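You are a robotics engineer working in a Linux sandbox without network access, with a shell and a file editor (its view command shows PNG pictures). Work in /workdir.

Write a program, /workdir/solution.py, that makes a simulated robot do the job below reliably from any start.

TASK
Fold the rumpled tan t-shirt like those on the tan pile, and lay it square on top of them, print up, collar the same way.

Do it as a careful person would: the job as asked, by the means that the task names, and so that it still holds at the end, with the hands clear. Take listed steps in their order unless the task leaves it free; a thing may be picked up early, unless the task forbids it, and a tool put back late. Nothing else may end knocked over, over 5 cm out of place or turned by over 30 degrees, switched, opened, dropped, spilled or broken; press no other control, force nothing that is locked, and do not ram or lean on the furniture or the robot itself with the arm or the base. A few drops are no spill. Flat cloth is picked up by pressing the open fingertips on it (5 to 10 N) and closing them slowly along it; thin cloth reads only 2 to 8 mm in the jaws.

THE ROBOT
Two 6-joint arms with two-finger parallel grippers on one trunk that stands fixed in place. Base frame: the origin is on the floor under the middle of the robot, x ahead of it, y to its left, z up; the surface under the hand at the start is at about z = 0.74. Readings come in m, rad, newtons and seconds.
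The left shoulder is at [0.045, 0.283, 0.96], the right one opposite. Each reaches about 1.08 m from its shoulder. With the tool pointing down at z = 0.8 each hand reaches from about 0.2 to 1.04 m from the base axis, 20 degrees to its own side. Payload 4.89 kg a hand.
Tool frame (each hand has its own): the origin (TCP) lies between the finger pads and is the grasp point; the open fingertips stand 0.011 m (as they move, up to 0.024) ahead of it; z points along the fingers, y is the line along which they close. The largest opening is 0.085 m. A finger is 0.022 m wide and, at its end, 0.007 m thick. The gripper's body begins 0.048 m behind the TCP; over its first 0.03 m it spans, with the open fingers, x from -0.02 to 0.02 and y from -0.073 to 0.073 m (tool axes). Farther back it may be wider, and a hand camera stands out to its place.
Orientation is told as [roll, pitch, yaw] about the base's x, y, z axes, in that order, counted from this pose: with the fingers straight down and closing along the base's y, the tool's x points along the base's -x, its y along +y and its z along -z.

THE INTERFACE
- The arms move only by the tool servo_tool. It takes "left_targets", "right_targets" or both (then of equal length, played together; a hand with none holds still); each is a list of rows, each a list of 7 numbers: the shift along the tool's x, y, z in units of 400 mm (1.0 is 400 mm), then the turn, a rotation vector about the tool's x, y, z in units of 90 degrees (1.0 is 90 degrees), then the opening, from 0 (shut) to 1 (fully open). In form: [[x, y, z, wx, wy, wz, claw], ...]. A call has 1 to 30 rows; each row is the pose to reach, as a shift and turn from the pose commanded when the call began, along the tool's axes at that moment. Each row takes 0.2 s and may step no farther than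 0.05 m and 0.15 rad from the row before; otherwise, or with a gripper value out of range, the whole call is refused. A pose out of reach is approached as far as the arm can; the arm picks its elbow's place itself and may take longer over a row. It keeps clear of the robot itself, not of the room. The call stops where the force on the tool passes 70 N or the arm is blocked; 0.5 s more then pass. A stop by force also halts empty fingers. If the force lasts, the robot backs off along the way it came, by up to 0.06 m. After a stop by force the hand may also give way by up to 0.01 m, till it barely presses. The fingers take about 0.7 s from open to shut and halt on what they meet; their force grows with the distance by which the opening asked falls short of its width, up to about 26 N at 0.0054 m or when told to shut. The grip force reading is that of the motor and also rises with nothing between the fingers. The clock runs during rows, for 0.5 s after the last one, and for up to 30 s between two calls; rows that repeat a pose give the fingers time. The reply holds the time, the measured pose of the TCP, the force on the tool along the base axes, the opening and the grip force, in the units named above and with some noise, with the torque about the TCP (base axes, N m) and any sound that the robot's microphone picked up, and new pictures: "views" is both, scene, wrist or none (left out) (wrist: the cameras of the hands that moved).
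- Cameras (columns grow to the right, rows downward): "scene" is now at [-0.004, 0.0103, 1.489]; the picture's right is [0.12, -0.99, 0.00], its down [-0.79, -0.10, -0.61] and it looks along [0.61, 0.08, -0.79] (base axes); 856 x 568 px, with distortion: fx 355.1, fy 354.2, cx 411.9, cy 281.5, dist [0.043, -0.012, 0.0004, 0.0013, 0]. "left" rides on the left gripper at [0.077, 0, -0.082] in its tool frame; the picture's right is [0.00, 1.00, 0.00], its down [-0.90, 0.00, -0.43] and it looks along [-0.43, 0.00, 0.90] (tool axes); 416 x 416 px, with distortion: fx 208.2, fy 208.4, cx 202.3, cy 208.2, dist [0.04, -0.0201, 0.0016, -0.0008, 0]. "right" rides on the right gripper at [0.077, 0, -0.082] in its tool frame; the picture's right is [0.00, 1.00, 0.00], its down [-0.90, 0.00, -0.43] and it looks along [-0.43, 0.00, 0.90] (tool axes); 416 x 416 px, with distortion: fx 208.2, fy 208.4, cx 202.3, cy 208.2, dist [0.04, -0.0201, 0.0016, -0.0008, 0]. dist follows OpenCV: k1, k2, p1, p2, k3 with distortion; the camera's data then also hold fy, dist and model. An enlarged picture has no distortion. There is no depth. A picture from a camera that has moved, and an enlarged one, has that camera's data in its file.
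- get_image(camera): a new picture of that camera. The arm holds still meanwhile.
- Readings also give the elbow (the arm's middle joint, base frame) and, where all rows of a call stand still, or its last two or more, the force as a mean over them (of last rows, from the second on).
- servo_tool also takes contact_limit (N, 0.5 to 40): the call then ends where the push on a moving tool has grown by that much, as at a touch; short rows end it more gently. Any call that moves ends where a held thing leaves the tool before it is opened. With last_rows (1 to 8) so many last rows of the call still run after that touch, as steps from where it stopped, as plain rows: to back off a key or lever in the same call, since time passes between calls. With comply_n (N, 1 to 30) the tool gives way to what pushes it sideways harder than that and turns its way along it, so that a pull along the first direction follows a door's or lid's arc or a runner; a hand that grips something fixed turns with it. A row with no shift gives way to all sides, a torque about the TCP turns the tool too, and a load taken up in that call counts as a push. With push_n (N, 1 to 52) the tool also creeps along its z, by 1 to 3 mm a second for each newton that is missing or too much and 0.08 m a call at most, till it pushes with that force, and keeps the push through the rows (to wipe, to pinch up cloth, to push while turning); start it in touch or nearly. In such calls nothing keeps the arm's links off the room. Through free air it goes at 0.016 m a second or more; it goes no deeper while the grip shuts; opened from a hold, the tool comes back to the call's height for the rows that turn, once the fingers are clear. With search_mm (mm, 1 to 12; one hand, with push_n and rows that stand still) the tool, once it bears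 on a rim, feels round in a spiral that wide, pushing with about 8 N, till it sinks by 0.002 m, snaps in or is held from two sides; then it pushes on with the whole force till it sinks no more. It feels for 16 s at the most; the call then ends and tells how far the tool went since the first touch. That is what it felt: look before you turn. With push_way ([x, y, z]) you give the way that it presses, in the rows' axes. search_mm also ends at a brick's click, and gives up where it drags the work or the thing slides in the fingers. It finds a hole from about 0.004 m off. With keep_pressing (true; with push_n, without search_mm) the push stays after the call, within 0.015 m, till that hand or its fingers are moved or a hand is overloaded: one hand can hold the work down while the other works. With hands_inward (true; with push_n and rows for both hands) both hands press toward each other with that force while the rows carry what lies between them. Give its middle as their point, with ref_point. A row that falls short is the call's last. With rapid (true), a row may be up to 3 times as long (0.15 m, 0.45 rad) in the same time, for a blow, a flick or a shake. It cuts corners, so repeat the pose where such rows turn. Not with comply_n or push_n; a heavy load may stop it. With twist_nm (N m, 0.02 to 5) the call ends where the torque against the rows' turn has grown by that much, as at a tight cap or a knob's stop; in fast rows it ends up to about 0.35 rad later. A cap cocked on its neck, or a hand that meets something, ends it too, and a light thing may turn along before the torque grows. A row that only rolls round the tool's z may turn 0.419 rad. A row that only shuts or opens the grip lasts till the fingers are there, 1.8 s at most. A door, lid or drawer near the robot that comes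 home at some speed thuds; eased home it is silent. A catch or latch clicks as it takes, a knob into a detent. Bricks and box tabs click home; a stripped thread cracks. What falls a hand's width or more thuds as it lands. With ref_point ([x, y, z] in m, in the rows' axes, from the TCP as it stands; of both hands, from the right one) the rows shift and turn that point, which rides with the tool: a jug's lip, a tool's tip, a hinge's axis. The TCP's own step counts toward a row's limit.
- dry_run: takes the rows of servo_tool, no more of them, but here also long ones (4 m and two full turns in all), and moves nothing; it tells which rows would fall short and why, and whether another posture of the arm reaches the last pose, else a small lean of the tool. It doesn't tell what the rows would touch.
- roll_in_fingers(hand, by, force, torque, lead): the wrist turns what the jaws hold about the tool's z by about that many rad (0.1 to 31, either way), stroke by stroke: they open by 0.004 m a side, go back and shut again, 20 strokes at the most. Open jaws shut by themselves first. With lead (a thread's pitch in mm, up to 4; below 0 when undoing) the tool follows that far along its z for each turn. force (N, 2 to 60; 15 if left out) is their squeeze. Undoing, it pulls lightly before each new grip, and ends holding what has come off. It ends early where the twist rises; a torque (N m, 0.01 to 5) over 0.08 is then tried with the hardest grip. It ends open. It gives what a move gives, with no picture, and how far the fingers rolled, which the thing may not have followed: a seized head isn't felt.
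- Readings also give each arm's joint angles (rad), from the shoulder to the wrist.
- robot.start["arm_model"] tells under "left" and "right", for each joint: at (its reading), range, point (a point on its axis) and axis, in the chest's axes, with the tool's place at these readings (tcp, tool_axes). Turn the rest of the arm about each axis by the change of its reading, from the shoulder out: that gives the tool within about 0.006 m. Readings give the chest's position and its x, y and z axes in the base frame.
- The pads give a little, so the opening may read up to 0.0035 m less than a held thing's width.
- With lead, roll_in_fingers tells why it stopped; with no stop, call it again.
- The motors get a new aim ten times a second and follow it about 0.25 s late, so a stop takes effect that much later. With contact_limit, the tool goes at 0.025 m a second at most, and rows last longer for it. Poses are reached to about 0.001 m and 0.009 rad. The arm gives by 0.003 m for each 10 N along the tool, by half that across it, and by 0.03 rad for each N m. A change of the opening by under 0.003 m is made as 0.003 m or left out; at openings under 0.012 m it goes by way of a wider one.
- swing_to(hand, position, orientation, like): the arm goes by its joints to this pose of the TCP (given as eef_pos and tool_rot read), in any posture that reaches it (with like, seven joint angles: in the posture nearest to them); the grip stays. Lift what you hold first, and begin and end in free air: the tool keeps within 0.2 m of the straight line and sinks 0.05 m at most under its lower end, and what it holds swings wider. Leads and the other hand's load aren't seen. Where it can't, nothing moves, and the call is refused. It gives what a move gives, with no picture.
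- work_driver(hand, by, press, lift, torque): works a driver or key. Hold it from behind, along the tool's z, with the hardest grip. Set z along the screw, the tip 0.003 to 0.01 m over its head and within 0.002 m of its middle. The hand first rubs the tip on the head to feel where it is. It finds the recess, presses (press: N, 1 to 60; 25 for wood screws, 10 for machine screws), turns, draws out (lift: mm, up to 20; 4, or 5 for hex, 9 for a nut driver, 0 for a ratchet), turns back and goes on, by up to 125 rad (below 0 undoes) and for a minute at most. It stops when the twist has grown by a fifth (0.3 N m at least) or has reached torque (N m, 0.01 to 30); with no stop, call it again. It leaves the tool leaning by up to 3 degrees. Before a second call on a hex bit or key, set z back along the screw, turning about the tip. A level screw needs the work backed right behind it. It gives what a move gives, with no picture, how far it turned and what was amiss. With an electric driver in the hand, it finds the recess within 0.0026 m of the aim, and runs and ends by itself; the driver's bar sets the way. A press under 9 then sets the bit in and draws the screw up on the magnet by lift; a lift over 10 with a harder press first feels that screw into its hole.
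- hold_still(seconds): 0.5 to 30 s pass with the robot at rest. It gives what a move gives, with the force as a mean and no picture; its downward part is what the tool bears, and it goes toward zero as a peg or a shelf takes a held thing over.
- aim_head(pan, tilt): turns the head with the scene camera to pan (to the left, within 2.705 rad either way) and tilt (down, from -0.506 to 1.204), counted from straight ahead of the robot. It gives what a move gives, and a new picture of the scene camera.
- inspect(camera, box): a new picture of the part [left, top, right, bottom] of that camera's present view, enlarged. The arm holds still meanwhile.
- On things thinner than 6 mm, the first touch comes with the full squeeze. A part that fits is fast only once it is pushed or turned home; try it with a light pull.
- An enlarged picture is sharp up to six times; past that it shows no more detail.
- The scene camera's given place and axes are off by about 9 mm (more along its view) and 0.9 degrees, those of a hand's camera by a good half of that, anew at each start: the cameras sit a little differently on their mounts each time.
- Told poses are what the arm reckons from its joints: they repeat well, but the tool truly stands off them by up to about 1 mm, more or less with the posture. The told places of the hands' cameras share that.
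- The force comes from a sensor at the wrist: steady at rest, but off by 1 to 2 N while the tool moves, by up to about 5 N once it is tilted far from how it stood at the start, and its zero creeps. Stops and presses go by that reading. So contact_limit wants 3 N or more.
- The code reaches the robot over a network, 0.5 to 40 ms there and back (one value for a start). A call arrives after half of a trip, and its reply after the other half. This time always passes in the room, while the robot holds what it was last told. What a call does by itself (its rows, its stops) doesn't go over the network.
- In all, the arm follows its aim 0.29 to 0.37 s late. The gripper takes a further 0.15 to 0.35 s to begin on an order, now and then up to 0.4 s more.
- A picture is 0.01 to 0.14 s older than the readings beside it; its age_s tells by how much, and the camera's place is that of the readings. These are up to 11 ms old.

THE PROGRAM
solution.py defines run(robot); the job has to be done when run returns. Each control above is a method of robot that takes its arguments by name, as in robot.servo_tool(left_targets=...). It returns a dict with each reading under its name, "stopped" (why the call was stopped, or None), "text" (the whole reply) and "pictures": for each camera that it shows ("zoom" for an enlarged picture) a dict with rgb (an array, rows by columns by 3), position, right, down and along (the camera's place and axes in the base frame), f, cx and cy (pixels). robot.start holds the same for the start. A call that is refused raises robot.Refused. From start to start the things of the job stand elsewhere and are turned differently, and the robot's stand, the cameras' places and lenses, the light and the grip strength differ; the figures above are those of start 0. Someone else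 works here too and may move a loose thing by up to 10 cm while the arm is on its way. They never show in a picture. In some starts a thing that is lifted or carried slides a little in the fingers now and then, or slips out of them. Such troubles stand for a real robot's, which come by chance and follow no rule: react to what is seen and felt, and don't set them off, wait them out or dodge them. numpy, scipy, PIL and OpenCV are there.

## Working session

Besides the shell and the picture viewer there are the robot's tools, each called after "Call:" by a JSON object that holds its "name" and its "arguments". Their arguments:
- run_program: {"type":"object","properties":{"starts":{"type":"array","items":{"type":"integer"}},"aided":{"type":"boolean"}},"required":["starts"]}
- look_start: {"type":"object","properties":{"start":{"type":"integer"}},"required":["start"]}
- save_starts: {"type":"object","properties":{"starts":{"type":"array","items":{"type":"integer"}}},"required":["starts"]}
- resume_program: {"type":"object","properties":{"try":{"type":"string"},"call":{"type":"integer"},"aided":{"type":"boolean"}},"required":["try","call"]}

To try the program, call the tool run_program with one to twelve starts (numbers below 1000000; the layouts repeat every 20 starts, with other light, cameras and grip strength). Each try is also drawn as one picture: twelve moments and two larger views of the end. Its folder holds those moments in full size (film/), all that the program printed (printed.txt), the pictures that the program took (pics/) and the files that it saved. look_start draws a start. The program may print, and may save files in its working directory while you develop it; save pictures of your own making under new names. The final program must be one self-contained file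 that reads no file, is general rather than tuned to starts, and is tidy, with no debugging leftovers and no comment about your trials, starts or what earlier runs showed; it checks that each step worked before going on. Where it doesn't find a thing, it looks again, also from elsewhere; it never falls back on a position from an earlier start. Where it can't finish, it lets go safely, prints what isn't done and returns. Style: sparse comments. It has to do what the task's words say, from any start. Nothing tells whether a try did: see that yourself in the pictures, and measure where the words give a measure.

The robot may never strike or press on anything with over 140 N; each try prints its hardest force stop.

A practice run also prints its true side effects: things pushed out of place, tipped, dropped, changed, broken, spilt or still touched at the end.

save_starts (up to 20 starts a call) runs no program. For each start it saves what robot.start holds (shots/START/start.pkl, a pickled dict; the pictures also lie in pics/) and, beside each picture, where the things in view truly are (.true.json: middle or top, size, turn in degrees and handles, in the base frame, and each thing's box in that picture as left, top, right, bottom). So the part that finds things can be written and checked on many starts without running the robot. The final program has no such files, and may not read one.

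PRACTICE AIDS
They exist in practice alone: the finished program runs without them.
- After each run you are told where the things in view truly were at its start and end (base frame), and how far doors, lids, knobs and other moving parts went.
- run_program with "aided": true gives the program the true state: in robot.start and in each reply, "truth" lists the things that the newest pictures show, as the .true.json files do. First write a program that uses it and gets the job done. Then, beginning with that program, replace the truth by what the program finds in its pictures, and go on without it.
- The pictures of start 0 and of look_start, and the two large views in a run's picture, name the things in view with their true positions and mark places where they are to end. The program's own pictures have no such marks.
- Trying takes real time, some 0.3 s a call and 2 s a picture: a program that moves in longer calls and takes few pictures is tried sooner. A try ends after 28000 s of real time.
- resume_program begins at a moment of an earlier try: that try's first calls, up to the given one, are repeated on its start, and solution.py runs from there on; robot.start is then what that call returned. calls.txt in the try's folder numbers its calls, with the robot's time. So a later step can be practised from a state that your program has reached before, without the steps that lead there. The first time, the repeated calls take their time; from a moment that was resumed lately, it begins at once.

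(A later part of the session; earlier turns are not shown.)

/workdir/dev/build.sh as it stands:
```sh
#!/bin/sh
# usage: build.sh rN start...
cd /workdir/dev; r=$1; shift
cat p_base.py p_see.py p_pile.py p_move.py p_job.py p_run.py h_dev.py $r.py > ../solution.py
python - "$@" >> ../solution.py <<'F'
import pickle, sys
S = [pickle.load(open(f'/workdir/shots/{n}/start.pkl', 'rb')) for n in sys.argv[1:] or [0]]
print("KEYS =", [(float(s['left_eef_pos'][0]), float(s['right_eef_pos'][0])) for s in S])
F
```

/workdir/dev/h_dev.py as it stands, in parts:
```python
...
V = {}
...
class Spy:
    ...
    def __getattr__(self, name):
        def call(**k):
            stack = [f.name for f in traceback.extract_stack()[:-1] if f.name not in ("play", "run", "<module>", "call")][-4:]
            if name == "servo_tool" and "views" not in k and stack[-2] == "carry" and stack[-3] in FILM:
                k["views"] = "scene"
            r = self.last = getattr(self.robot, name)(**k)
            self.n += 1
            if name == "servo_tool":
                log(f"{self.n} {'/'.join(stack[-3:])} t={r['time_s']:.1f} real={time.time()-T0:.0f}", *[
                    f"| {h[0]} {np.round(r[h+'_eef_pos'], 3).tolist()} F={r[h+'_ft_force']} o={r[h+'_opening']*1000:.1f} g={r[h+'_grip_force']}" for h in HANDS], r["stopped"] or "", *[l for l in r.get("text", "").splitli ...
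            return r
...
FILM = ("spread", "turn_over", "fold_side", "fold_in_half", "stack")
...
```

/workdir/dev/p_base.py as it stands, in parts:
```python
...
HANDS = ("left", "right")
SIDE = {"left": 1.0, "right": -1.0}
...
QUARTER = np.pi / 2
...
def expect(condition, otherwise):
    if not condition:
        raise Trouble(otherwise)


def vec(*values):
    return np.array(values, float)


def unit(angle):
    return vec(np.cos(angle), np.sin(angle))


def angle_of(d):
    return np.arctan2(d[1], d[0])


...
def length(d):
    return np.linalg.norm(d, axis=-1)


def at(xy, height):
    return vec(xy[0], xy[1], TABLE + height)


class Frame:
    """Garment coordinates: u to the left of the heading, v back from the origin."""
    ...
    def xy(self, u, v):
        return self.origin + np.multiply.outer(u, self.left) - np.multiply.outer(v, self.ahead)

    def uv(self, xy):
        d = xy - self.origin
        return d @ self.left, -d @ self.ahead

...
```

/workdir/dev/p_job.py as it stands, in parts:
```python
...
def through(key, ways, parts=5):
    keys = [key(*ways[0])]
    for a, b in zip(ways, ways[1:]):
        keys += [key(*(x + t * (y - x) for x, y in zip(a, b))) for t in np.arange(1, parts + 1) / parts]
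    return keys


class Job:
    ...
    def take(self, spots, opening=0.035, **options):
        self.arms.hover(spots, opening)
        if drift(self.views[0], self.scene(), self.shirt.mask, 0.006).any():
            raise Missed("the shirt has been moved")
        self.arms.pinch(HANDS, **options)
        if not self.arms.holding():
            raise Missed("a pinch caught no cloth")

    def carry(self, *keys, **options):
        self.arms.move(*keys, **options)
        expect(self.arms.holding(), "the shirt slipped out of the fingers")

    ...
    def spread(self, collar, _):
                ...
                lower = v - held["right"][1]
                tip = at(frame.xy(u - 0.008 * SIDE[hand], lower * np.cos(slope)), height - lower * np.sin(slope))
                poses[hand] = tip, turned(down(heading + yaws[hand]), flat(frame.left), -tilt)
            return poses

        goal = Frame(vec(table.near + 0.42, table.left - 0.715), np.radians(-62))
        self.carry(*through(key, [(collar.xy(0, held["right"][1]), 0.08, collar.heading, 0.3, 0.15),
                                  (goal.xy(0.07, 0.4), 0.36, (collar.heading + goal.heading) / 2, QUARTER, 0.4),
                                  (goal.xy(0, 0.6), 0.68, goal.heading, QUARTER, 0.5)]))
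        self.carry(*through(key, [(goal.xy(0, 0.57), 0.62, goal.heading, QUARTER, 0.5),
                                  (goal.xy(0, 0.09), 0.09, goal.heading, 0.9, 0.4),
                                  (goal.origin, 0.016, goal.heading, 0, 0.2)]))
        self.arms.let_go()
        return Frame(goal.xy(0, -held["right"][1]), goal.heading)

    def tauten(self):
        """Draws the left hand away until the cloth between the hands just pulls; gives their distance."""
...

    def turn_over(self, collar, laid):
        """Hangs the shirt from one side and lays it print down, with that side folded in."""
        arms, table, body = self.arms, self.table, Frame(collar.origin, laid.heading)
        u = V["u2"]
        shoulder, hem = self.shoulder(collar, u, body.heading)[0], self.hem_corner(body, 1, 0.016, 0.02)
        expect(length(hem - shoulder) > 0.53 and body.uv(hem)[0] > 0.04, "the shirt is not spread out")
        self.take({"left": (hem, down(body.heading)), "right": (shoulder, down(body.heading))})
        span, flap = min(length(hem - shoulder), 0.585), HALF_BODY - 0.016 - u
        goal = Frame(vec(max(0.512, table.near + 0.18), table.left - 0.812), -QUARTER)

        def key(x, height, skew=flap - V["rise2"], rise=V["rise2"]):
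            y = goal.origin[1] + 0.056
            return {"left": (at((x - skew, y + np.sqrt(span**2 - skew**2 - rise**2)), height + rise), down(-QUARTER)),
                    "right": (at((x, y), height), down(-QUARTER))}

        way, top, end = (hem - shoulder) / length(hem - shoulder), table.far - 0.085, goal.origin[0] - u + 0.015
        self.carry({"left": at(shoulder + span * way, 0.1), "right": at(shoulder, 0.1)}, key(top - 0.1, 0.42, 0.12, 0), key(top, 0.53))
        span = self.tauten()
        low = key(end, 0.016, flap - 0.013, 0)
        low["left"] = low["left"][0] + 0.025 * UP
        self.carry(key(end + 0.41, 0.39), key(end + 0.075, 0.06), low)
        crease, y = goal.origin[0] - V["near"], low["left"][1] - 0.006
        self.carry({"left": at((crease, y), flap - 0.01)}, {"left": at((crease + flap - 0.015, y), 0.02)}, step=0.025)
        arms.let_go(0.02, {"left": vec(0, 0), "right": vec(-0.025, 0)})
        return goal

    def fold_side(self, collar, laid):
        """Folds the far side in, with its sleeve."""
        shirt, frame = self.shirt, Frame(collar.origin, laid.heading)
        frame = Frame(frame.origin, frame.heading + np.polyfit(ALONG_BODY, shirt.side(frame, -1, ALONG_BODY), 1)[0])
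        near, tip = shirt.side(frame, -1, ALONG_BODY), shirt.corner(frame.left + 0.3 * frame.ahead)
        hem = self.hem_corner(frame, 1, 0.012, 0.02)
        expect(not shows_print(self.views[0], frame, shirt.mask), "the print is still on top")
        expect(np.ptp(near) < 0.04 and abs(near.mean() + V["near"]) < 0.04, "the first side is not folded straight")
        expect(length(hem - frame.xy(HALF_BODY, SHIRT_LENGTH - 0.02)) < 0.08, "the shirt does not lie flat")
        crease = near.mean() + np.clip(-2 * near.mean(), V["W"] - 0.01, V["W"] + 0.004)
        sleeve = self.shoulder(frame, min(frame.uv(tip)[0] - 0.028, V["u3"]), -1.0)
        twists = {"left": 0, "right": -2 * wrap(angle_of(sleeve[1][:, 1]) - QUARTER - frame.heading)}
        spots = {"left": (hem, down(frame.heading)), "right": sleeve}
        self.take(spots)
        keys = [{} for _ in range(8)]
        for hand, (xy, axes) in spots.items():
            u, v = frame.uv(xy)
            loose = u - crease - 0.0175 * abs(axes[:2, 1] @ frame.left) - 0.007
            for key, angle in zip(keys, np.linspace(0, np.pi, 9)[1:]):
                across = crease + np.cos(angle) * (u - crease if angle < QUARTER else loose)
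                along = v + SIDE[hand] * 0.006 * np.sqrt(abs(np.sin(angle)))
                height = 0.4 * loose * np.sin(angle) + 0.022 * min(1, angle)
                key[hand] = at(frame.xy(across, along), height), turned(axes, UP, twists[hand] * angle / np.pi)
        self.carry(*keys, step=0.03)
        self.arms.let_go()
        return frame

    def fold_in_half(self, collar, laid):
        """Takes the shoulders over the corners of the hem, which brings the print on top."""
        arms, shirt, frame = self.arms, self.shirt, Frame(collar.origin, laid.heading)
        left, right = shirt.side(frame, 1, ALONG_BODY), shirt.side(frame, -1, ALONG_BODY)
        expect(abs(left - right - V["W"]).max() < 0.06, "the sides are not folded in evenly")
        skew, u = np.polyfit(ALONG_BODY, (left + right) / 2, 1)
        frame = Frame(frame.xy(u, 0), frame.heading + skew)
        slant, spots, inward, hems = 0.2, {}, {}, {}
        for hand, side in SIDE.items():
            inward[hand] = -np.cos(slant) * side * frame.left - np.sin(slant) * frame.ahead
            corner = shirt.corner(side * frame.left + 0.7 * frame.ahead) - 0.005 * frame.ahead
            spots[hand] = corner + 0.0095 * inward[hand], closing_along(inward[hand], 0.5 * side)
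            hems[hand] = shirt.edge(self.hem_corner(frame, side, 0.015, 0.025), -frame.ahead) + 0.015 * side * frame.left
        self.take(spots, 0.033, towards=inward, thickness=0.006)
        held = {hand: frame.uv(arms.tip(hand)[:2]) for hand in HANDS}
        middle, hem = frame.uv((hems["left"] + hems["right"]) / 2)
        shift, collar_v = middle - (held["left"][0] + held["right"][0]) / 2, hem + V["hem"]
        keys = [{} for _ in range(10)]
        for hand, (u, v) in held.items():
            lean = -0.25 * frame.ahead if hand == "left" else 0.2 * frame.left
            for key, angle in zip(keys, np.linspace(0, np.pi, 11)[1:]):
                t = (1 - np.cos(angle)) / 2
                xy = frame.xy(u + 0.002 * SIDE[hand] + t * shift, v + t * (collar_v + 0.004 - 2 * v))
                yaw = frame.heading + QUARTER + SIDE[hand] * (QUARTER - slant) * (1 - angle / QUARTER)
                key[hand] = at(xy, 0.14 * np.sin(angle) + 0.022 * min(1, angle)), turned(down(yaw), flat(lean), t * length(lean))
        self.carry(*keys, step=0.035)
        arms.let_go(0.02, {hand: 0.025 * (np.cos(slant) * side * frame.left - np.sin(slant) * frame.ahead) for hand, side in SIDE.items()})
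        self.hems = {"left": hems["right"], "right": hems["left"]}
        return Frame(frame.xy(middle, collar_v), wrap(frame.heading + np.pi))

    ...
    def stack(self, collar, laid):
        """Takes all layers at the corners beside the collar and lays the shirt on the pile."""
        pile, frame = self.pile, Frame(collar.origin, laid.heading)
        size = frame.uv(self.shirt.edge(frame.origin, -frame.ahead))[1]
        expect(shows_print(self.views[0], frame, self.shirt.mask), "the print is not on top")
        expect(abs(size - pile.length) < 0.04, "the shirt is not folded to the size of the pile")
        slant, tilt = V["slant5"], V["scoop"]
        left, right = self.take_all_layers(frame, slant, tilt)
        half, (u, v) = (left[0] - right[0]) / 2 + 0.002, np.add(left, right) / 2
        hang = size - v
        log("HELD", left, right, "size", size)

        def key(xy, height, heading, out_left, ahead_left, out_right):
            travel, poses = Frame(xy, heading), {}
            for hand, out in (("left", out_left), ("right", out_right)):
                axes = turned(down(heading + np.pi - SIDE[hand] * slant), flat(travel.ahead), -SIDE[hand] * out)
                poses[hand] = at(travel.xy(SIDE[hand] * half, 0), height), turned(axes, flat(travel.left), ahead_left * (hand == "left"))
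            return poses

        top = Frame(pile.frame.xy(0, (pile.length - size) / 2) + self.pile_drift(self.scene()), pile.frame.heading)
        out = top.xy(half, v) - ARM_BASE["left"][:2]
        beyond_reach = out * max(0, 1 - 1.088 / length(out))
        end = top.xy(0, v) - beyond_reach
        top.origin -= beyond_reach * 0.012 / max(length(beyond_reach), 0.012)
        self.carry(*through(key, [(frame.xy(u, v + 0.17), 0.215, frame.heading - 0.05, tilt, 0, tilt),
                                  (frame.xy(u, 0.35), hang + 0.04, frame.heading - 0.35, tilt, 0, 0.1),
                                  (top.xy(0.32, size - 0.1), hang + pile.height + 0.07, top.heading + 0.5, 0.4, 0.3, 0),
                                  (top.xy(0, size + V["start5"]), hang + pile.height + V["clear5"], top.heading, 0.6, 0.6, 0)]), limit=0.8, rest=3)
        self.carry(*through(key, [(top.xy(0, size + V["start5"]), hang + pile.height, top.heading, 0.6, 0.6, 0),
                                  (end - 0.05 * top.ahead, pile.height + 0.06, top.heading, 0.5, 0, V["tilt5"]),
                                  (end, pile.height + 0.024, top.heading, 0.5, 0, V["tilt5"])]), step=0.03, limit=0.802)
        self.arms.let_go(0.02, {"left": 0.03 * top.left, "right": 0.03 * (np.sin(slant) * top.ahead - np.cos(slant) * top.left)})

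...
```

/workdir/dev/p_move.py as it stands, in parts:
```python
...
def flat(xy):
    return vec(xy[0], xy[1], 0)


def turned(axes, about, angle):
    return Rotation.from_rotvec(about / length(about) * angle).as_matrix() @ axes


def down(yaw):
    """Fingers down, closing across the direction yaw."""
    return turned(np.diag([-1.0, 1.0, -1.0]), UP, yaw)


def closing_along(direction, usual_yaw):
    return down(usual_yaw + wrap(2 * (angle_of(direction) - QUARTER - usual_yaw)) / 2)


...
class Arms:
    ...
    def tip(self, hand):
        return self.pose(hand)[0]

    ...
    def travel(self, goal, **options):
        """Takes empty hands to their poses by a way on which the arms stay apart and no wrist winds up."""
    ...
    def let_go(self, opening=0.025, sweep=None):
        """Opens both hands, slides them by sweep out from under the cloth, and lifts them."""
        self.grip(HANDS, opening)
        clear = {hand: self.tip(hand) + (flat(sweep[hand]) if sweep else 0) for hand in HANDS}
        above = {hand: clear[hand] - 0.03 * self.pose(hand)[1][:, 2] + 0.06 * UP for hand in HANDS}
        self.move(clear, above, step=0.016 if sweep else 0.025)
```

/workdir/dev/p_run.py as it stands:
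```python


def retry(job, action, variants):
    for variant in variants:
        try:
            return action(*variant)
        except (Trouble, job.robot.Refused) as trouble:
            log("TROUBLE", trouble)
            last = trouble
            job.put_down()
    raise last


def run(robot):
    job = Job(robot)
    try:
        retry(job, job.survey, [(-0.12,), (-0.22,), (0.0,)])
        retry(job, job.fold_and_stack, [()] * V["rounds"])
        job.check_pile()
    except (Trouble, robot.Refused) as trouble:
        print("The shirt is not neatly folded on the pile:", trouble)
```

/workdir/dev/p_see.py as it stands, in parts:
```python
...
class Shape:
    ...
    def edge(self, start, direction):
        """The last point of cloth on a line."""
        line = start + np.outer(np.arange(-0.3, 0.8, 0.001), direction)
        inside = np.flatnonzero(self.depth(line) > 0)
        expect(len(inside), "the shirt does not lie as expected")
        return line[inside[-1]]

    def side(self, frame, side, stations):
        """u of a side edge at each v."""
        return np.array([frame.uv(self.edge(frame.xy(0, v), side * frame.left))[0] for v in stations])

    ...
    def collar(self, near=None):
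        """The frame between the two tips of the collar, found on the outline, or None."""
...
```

View /workdir/pics/t.png

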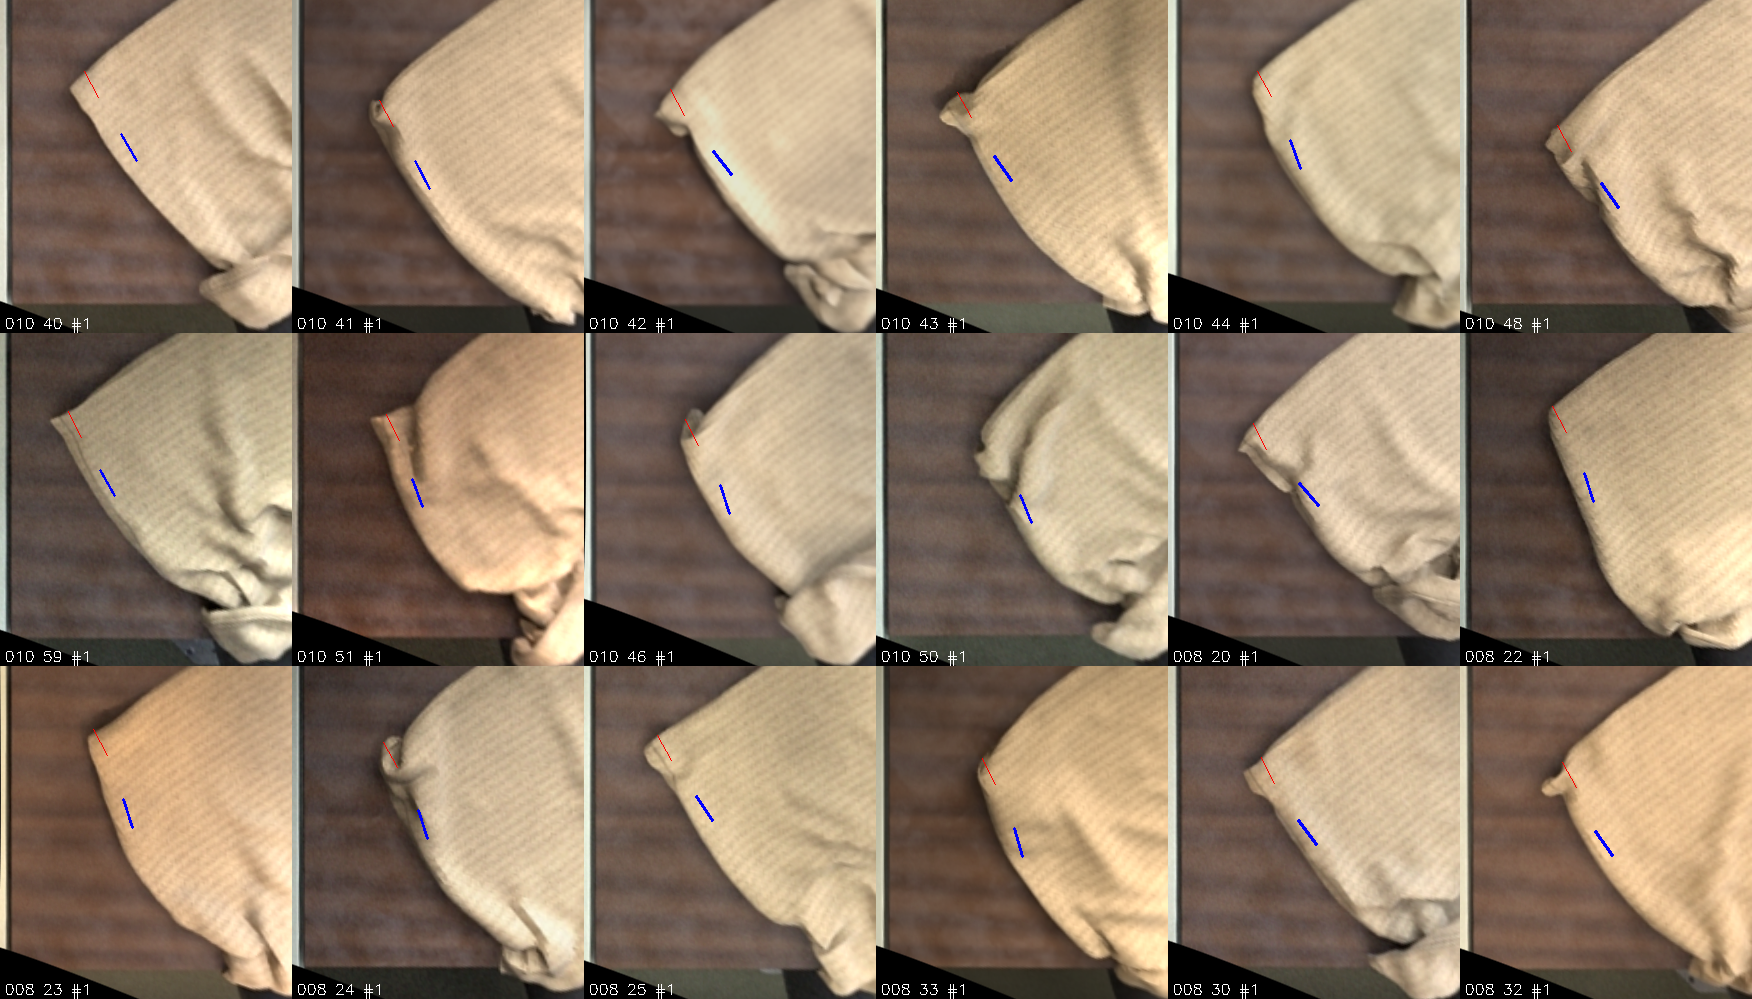

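```bash
cd /workdir; python - <<'E'
p='/workdir/dev/p_job.py'; s=open(p).read()
s=s.replace('''(goal.xy(0, 0.6), 0.68, goal.heading, QUARTER, 0.5)]))
        self.carry(*through(key, [(goal.xy(0, 0.57), 0.62, goal.heading, QUARTER, 0.5),''','''(goal.xy(0, V["top1"][0]), V["top1"][1], goal.heading, QUARTER, V["top1"][4])]))
        self.carry(*through(key, [(goal.xy(0, V["top1"][2]), V["top1"][3], goal.heading, QUARTER, 0.5),''')
a=s.index("    def turn_over"); b=s.index("    def fold_side")
old=s[a:b]
new='''    def turn_over(self, collar, laid):
        """Hangs the shirt from the line of its first fold and lays it print down, with that side folded in."""
        if not V["single"]:
            return self.turn_over_old(collar, laid)
        table, shirt, body = self.table, self.shirt, Frame(collar.origin, laid.heading)
        corner, flap = shirt.corner(body.left - body.ahead), V["flap"]
        ring = shirt.outline[abs(length(shirt.outline - corner) - flap) < 0.002]
        on_hem = ring[np.argmin(ring @ (body.left + body.ahead))]
        hem = on_hem + V["inside"] * unit(angle_of(corner - on_hem) - QUARTER)
        shoulder = self.shoulder(collar, V["u2"], body.heading)[0]
        expect(length(hem - shoulder) > 0.5 and body.uv(corner)[0] > 0.05, "the shirt is not spread out")
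        self.take({"left": (hem, closing_along(corner - on_hem, body.heading)), "right": (shoulder, down(body.heading))}, force=V["f2"])
        goal = Frame(vec(max(0.512, table.near + 0.18), table.left - 0.812), -QUARTER)
        span, y = min(length(hem - shoulder), 0.595), goal.origin[1] + 0.056

        def key(x, height):
            return {"left": (at((x, y + span), height), down(-QUARTER)), "right": (at((x, y), height), down(-QUARTER))}

        way, top, end = (hem - shoulder) / length(hem - shoulder), table.far - 0.085, goal.origin[0] - V["u2"] + 0.015
        self.carry({"left": at(shoulder + span * way, 0.1), "right": at(shoulder, 0.1)}, key(top - 0.1, 0.42), key(top, 0.53))
        span = self.tauten()
        self.carry(key(end + 0.41, 0.39), key(end + 0.075, 0.06), key(end, 0.016))
        self.arms.let_go(0.02, {hand: vec(-0.025, 0) for hand in HANDS})
        return goal

'''
s=s[:a]+new+old.replace("def turn_over","def turn_over_old")+s[b:]
s=s.replace('''            corner = shirt.corner(side * frame.left + 0.7 * frame.ahead) - 0.005 * frame.ahead
            spots[hand] = corner + 0.0095 * inward[hand], closing_along(inward[hand], 0.5 * side)
''','''            corner = shirt.edge(frame.xy(shirt.side(frame, side, [0.07])[0] - 0.02 * side, 0.1), frame.ahead)
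            spots[hand] = corner + 0.005 * side * frame.left - 0.017 * frame.ahead, closing_along(inward[hand], 0.5 * side)
''')
s=s.replace('''        held = {hand: frame.uv(arms.tip(hand)[:2]) for hand in HANDS}
        middle, hem = frame.uv((hems["left"] + hems["right"]) / 2)
        shift, collar_v = middle - (held["left"][0] + held["right"][0]) / 2, hem + V["hem"]
''','''        held = {hand: frame.uv(arms.tip(hand)[:2]) for hand in HANDS}
        collar_v = frame.uv((hems["left"] + hems["right"]) / 2)[1] + V["hem"]
''').replace("u + 0.002 * SIDE[hand] + t * shift,","u + 0.002 * SIDE[hand],").replace("Frame(frame.xy(middle, collar_v)","Frame(frame.xy(0, collar_v)")
s=s.replace('''        pile, frame = self.pile, Frame(collar.origin, laid.heading)
        size =''','''        pile, frame = self.pile, Frame(collar.origin, laid.heading)
        stations = np.arange(0.08, 0.3, 0.03)
        frame.origin = frame.xy(np.mean([self.shirt.side(frame, side, stations) for side in (1, -1)]), 0)
        size =''')
s=s.replace('''        half, (u, v) = (left[0] - right[0]) / 2 + 0.002, np.add(left, right) / 2
        hang = size - v
''','''        us, v = {"left": left[0] + 0.002, "right": right[0] - 0.002}, (left[1] + right[1]) / 2
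        hang = size - v
''')
s=s.replace('''poses[hand] = at(travel.xy(SIDE[hand] * half, 0), height), turned(axes, flat(travel.left), ahead_left * (hand == "left"))''','''poses[hand] = at(travel.xy(us[hand], 0), height), turned(axes, flat(travel.left), ahead_left * (hand == "left") - ahead)''')
s=s.replace("def key(xy, height, heading, out_left, ahead_left, out_right):","def key(xy, height, heading, out_left, ahead_left, out_right, ahead=0):")
s=s.replace("out = top.xy(half, v)",'out = top.xy(us["left"], v)').replace("frame.xy(u, v + 0.17)","frame.xy(0, v + 0.17)").replace("frame.xy(u, 0.35)","frame.xy(0, 0.35)")
s=s.replace('''hang + pile.height, top.heading, 0.6, 0.6, 0),''','''hang + pile.height, top.heading, 0.6, 0.6, 0, 0),''').replace('''0.5, 0, V["tilt5"])''','''0.5, 0, 0.3, V["ahead5"])''')
s=s.replace("(pile.length - size) / 2)","(pile.length - size) / 2 - 0.002)")
open(p,'w').write(s)
p='/workdir/dev/h_dev.py'; s=open(p).read()
s=s.replace('stack[-3] in FILM:','stack[-3] in FILM + ("turn_over_old",):')
open(p,'w').write(s)
E
for t in "[0.6,0.68,0.57,0.62,0.5]" "[0.66,0.73,0.56,0.63,0.5]" "[0.66,0.73,0.56,0.63,0.9]" "[0.68,0.68,0.58,0.65,0.7]"; do cat > dev/r10.py <<E


OPTIONS = dict(rounds=1, top1=$t, single=1, flap=0.098, inside=0.02, f2=9, u2=0.142, near=0.132, W=0.266, rise2=0.04, u3=0.31, hem=0.08,
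               bite5=0.032, slant5=0.15, scoop=0.18, start5=0.035, clear5=0.055, ahead5=0.3)
E
echo "#### $t"; dev/build.sh r10 0; python dev/fake2.py 0 5 12 19 10 | grep -vE "neatly|time|pinch|press|stay"; done
```

```text
#### [0.6,0.68,0.57,0.62,0.5]
start 0 [0 0]
start 5 [ 0.05 -0.05]
start 12 [0.1 0.1]
  11 attempt/spread n=23 clear 0.030 (1, 6, 21) st 0.546..0.796 q6 2.67 sinq5 0.87 [0.66 0.45 1.41] 29 [0.39 0.29 1.44] 46
  12 attempt/spread n=22 clear 0.023 (1, 6, 0) st 0.527..0.796 q6 2.65 sinq5 0.88 [ 0.93 -0.06  0.78] 24 [ 0.68 -0.23  0.78] 11
  45 attempt/fold_in_half n=25 clear 0.037 (4, 5, 14) st 0.316..0.796 q6 1.91 sinq5 0.99 [0.67 0.45 0.78] 14 [0.44 0.45 0.78] 11
  47 fold_in_half/let_go n=8 clear 0.037 (0, 4, 7) st 0.576..0.795 q6 1.61 sinq5 0.99 [0.7  0.46 0.87] 14 [0.42 0.45 0.87] 11
start 19 [0.1 0. ]
start 10 [0.   0.05]
  11 attempt/spread n=23 clear 0.031 (1, 6, 22) st 0.439..0.796 q6 2.69 sinq5 0.88 [0.56 0.4  1.41] 29 [0.29 0.24 1.44] 35
  12 attempt/spread n=22 clear 0.031 (1, 6, 0) st 0.414..0.797 q6 2.67 sinq5 0.88 [ 0.83 -0.11  0.78] 11 [ 0.58 -0.28  0.78] 11
#### [0.66,0.73,0.56,0.63,0.5]
start 0 [0 0]
start 5 [ 0.05 -0.05]
start 12 [0.1 0.1]
  11 attempt/spread n=25 clear 0.025 (1, 6, 21) st 0.546..0.797 q6 2.73 sinq5 0.84 [0.63 0.5  1.46] 34 [0.36 0.33 1.48] 59
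  12 attempt/spread n=24 clear 0.029 (1, 6, 2) st 0.527..0.796 q6 2.70 sinq5 0.85 [ 0.93 -0.06  0.78] 24 [ 0.68 -0.23  0.78] 11
  45 attempt/fold_in_half n=25 clear 0.037 (4, 5, 14) st 0.316..0.796 q6 1.91 sinq5 0.99 [0.67 0.45 0.78] 14 [0.44 0.45 0.78] 11
  47 fold_in_half/let_go n=8 clear 0.037 (0, 4, 7) st 0.576..0.795 q6 1.61 sinq5 0.99 [0.7  0.46 0.87] 14 [0.42 0.45 0.87] 11
start 19 [0.1 0. ]
start 10 [0.   0.05]
  11 attempt/spread n=25 clear 0.022 (1, 6, 22) st 0.439..0.794 q6 2.75 sinq5 0.88 [0.54 0.45 1.46] 29 [0.26 0.29 1.49] 47
  12 attempt/spread n=25 clear 0.027 (1, 6, 1) st 0.414..0.795 q6 2.72 sinq5 0.88 [ 0.83 -0.11  0.78] 11 [ 0.58 -0.28  0.78] 11
#### [0.66,0.73,0.56,0.63,0.9]
start 0 [0 0]
  11 attempt/spread n=27 clear 0.026 (1, 6, 24) st 0.506..0.797 q6 3.04 sinq5 0.65 [0.53 0.41 1.46] 52 [0.26 0.24 1.49] 49
  12 attempt/spread n=26 clear 0.038 (1, 6, 0) st 0.393..0.797 q6 2.98 sinq5 0.69 [ 0.83 -0.16  0.78] 17 [ 0.58 -0.33  0.78] 11
start 5 [ 0.05 -0.05]
  11 attempt/spread n=27 clear 0.067 (1, 6, 26) st 0.498..0.797 q6 2.98 sinq5 0.62 [0.58 0.36 1.46] 52 [0.31 0.19 1.49] 48
  12 attempt/spread n=26 clear 0.077 (1, 6, 0) st 0.419..0.797 q6 2.90 sinq5 0.69 [ 0.88 -0.21  0.77] 38 [ 0.63 -0.38  0.78] 11
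start 12 [0.1 0.1]
  11 attempt/spread n=26 clear 0.005 (1, 6, 23) st 0.545..0.843 q6 2.97 sinq5 0.63 [0.63 0.51 1.45] 52 [0.35 0.34 1.48] 57
  12 attempt/spread n=26 clear 0.022 (1, 6, 2) st 0.527..0.796 q6 2.93 sinq5 0.68 [ 0.93 -0.06  0.78] 24 [ 0.68 -0.23  0.78] 11
  45 attempt/fold_in_half n=25 clear 0.037 (4, 5, 14) st 0.316..0.796 q6 1.91 sinq5 0.99 [0.67 0.45 0.78] 14 [0.44 0.45 0.78] 11
  47 fold_in_half/let_go n=8 clear 0.037 (0, 4, 7) st 0.576..0.795 q6 1.61 sinq5 0.99 [0.7  0.46 0.87] 14 [0.42 0.45 0.87] 11
start 19 [0.1 0. ]
  11 attempt/spread n=27 clear 0.052 (1, 6, 25) st 0.588..0.797 q6 2.91 sinq5 0.63 [0.63 0.41 1.45] 52 [0.35 0.24 1.48] 55
  12 attempt/spread n=26 clear 0.059 (1, 6, 0) st 0.485..0.797 q6 2.86 sinq5 0.68 [ 0.93 -0.16  0.77] 42 [ 0.68 -0.33  0.78] 11
start 10 [0.   0.05]
  11 attempt/spread n=27 clear 0.001 (1, 6, 24) st 0.439..0.797 q6 2.99 sinq5 0.67 [0.53 0.46 1.45] 52 [0.26 0.29 1.48] 53
  12 attempt/spread n=26 clear 0.017 (1, 6, 1) st 0.414..0.795 q6 2.94 sinq5 0.71 [ 0.83 -0.11  0.78] 11 [ 0.58 -0.28  0.78] 11
#### [0.68,0.68,0.58,0.65,0.7]
start 0 [0 0]
  11 attempt/spread n=25 clear 0.000 (1, 6, 23) st 0.506..0.796 q6 2.91 sinq5 0.77 [0.52 0.42 1.41] 40 [0.25 0.26 1.44] 40
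  12 attempt/spread n=24 clear 0.022 (1, 6, 0) st 0.393..0.797 q6 2.84 sinq5 0.81 [ 0.83 -0.16  0.78] 17 [ 0.58 -0.33  0.78] 11
start 5 [ 0.05 -0.05]
  11 attempt/spread n=25 clear 0.039 (1, 6, 24) st 0.498..0.796 q6 2.84 sinq5 0.76 [0.57 0.37 1.41] 40 [0.3  0.21 1.44] 39
start 12 [0.1 0.1]
  11 attempt/spread n=25 clear -0.021 (1, 6, 23) st 0.545..0.796 q6 2.85 sinq5 0.78 [0.62 0.52 1.41] 40 [0.35 0.35 1.43] 57
  12 attempt/spread n=24 clear -0.000 (1, 6, 0) st 0.527..0.797 q6 2.80 sinq5 0.81 [ 0.93 -0.06  0.78] 24 [ 0.68 -0.23  0.78] 11
  45 attempt/fold_in_half n=25 clear 0.037 (4, 5, 14) st 0.316..0.796 q6 1.91 sinq5 0.99 [0.67 0.45 0.78] 14 [0.44 0.45 0.78] 11
  47 fold_in_half/let_go n=8 clear 0.037 (0, 4, 7) st 0.576..0.795 q6 1.61 sinq5 0.99 [0.7  0.46 0.87] 14 [0.42 0.45 0.87] 11
start 19 [0.1 0. ]
  11 attempt/spread n=25 clear 0.022 (1, 6, 24) st 0.588..0.796 q6 2.78 sinq5 0.77 [0.62 0.42 1.41] 40 [0.35 0.26 1.44] 45
start 10 [0.   0.05]
  11 attempt/spread n=25 clear -0.023 (1, 6, 23) st 0.439..0.797 q6 2.87 sinq5 0.78 [0.52 0.47 1.4 ] 40 [0.25 0.31 1.44] 45
  12 attempt/spread n=24 clear -0.004 (1, 6, 0) st 0.414..0.795 q6 2.80 sinq5 0.82 [ 0.83 -0.11  0.78] 11 [ 0.58 -0.28  0.78] 11
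```

```bash
cd /workdir; ls; ls dev; wc -l dev/p_*.py dev/h_dev.py dev/r10.py; cat dev/build.sh dev/r10.py dev/h_dev.py
```

```text
dev
pics
runs
shots
solution.py
start0
build.sh
cal.py
e1.py
e2.py
e3.py
e4.py
fake.py
fake2.py
h_dev.py
kin.py
lib.py
old_job6.py
old_job7.py
old_job8.py
old_see8.py
p_base.py
p_job.py
p_move.py
p_pile.py
p_run.py
p_see.py
r10.py
r6.py
r7.py
r8.py
r9.py
sh.py
sheet.py
t_cal.py
t_see.py
viz.py
   66 dev/p_base.py
  373 dev/p_job.py
  209 dev/p_move.py
   30 dev/p_pile.py
   21 dev/p_run.py
  267 dev/p_see.py
  100 dev/h_dev.py
    4 dev/r10.py
 1070 total
#!/bin/sh
# usage: build.sh rN start...
cd /workdir/dev; r=$1; shift
cat p_base.py p_see.py p_pile.py p_move.py p_job.py p_run.py h_dev.py $r.py > ../solution.py
python - "$@" >> ../solution.py <<'F'
import pickle, sys
S = [pickle.load(open(f'/workdir/shots/{n}/start.pkl', 'rb')) for n in sys.argv[1:] or [0]]
print("KEYS =", [(float(s['left_eef_pos'][0]), float(s['right_eef_pos'][0])) for s in S])
F


OPTIONS = dict(rounds=1, top1=[0.68,0.68,0.58,0.65,0.7], single=1, flap=0.098, inside=0.02, f2=9, u2=0.142, near=0.132, W=0.266, rise2=0.04, u3=0.31, hem=0.08,
               bite5=0.032, slant5=0.15, scoop=0.18, start5=0.035, clear5=0.055, ahead5=0.3)


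# ---- dev harness ----
import pickle, time, traceback
V = {}
T0 = time.time()


def log(*a):
    with open("log.txt", "a") as f:
        print(*a, file=f)


class Spy:
    def __init__(self, robot):
        self.robot, self.start, self.Refused, self.n, self.last = robot, robot.start, robot.Refused, 0, robot.start

    def __getattr__(self, name):
        def call(**k):
            stack = [f.name for f in traceback.extract_stack()[:-1] if f.name not in ("play", "run", "<module>", "call")][-4:]
            if name == "servo_tool" and "views" not in k and stack[-2] == "carry" and stack[-3] in FILM + ("turn_over_old",):
                k["views"] = "scene"
            r = self.last = getattr(self.robot, name)(**k)
            self.n += 1
            if name == "servo_tool":
                log(f"{self.n} {'/'.join(stack[-3:])} t={r['time_s']:.1f} real={time.time()-T0:.0f}", *[
                    f"| {h[0]} {np.round(r[h+'_eef_pos'], 3).tolist()} F={r[h+'_ft_force']} o={r[h+'_opening']*1000:.1f} g={r[h+'_grip_force']}" for h in HANDS], r["stopped"] or "", *[l for l in r.get("text", "").splitlines() if "short" in l or "reach" in l or "clear" in l][:2])
            return r
        return call


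FILM = ("spread", "turn_over", "fold_side", "fold_in_half", "stack")
plain_look, plain_take = Job.look, Job.take


def look(self, *a, how=plain_look, **k):
    try:
        return how(self, *a, **k)
    finally:
        self.looks = getattr(self, "looks", -1) + 1
        pickle.dump({"views": [(v.camera, dict(v.picture)) for v in self.views], "mounts": self.mounts, "truth": self.robot.last.get("truth")}, open(f"look_{self.looks}.pkl", "wb"))
        log(f"LOOK {self.looks} after call {self.robot.n}", [{k: t[k] for k in ("corners", "own_corners", "neck", "top_z")} for t in self.robot.last.get("truth", []) if t["name"] == "tan t-shirt"])


def note(self, name, *a):
    self.notes = getattr(self, "notes", 0) + 1
    pickle.dump({"views": [(v.camera, dict(v.picture)) for v in self.views], "mounts": self.mounts, "truth": self.robot.last.get("truth")}, open(f"look_{name}{self.notes}.pkl", "wb"))
    log("NOTE", name, *a, [t["own_corners"][:2] for t in self.robot.last.get("truth", []) if t["name"] == "tan t-shirt"])


Job.note = note


def take(self, spots, *a, **k):
    log(f"SPOTS {self.looks}", [[*np.round(xy, 4).tolist(), round(float(angle_of(axes[:, 1])), 2)] for xy, axes in spots.values()])
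    return plain_take(self, spots, *a, **k)


plain_fit = fit_mounts


def fit_mounts(views):
    pickle.dump([(v.camera, dict(v.picture)) for v in views], open("survey.pkl", "wb"))
    return plain_fit(views)


plain_init, plain_check, plain_find = Job.__init__, Job.check_pile, Job.find_pile


def init(self, robot):
    x = robot.start["left_eef_pos"][0], robot.start["right_eef_pos"][0]
    n = min(range(len(KEYS)), key=lambda i: abs(KEYS[i][0] - x[0]) + abs(KEYS[i][1] - x[1]))
    V.update({k: v[n % len(v)] if isinstance(v, tuple) else v for k, v in OPTIONS.items()})
    log(V)
    plain_init(self, Spy(robot))


def check(self):
    try:
        plain_check(self)
    finally:
        pile = self.pile
        middle = pile.corners().mean(0)
        self.views = self.views[:1] + self.hand_views(["right"])
        for xy, yaw in (((0.0, 0.32), -QUARTER), ((0.27, 0.12), np.pi + 0.4)):
            tip, axes = camera_over(middle + xy, 0.24, yaw)
            self.arms.travel({"right": (tip, turned(axes, flat(unit(yaw + QUARTER)), -0.6))}, views="wrist")
            self.views += self.hand_views(["right"])
        pickle.dump({"views": [(v.camera, dict(v.picture)) for v in self.views], "mounts": self.mounts}, open("look_end.pkl", "wb"))


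def find(self, views):
    plain_find(self, views)
    p = self.pile
    log("PILE", p.height, p.width, p.length, p.frame.origin, p.frame.heading, "TABLE", self.table.near, self.table.far, self.table.left)


Job.look, Job.take, Job.__init__, Job.check_pile, Job.find_pile = look, take, init, check, find
```

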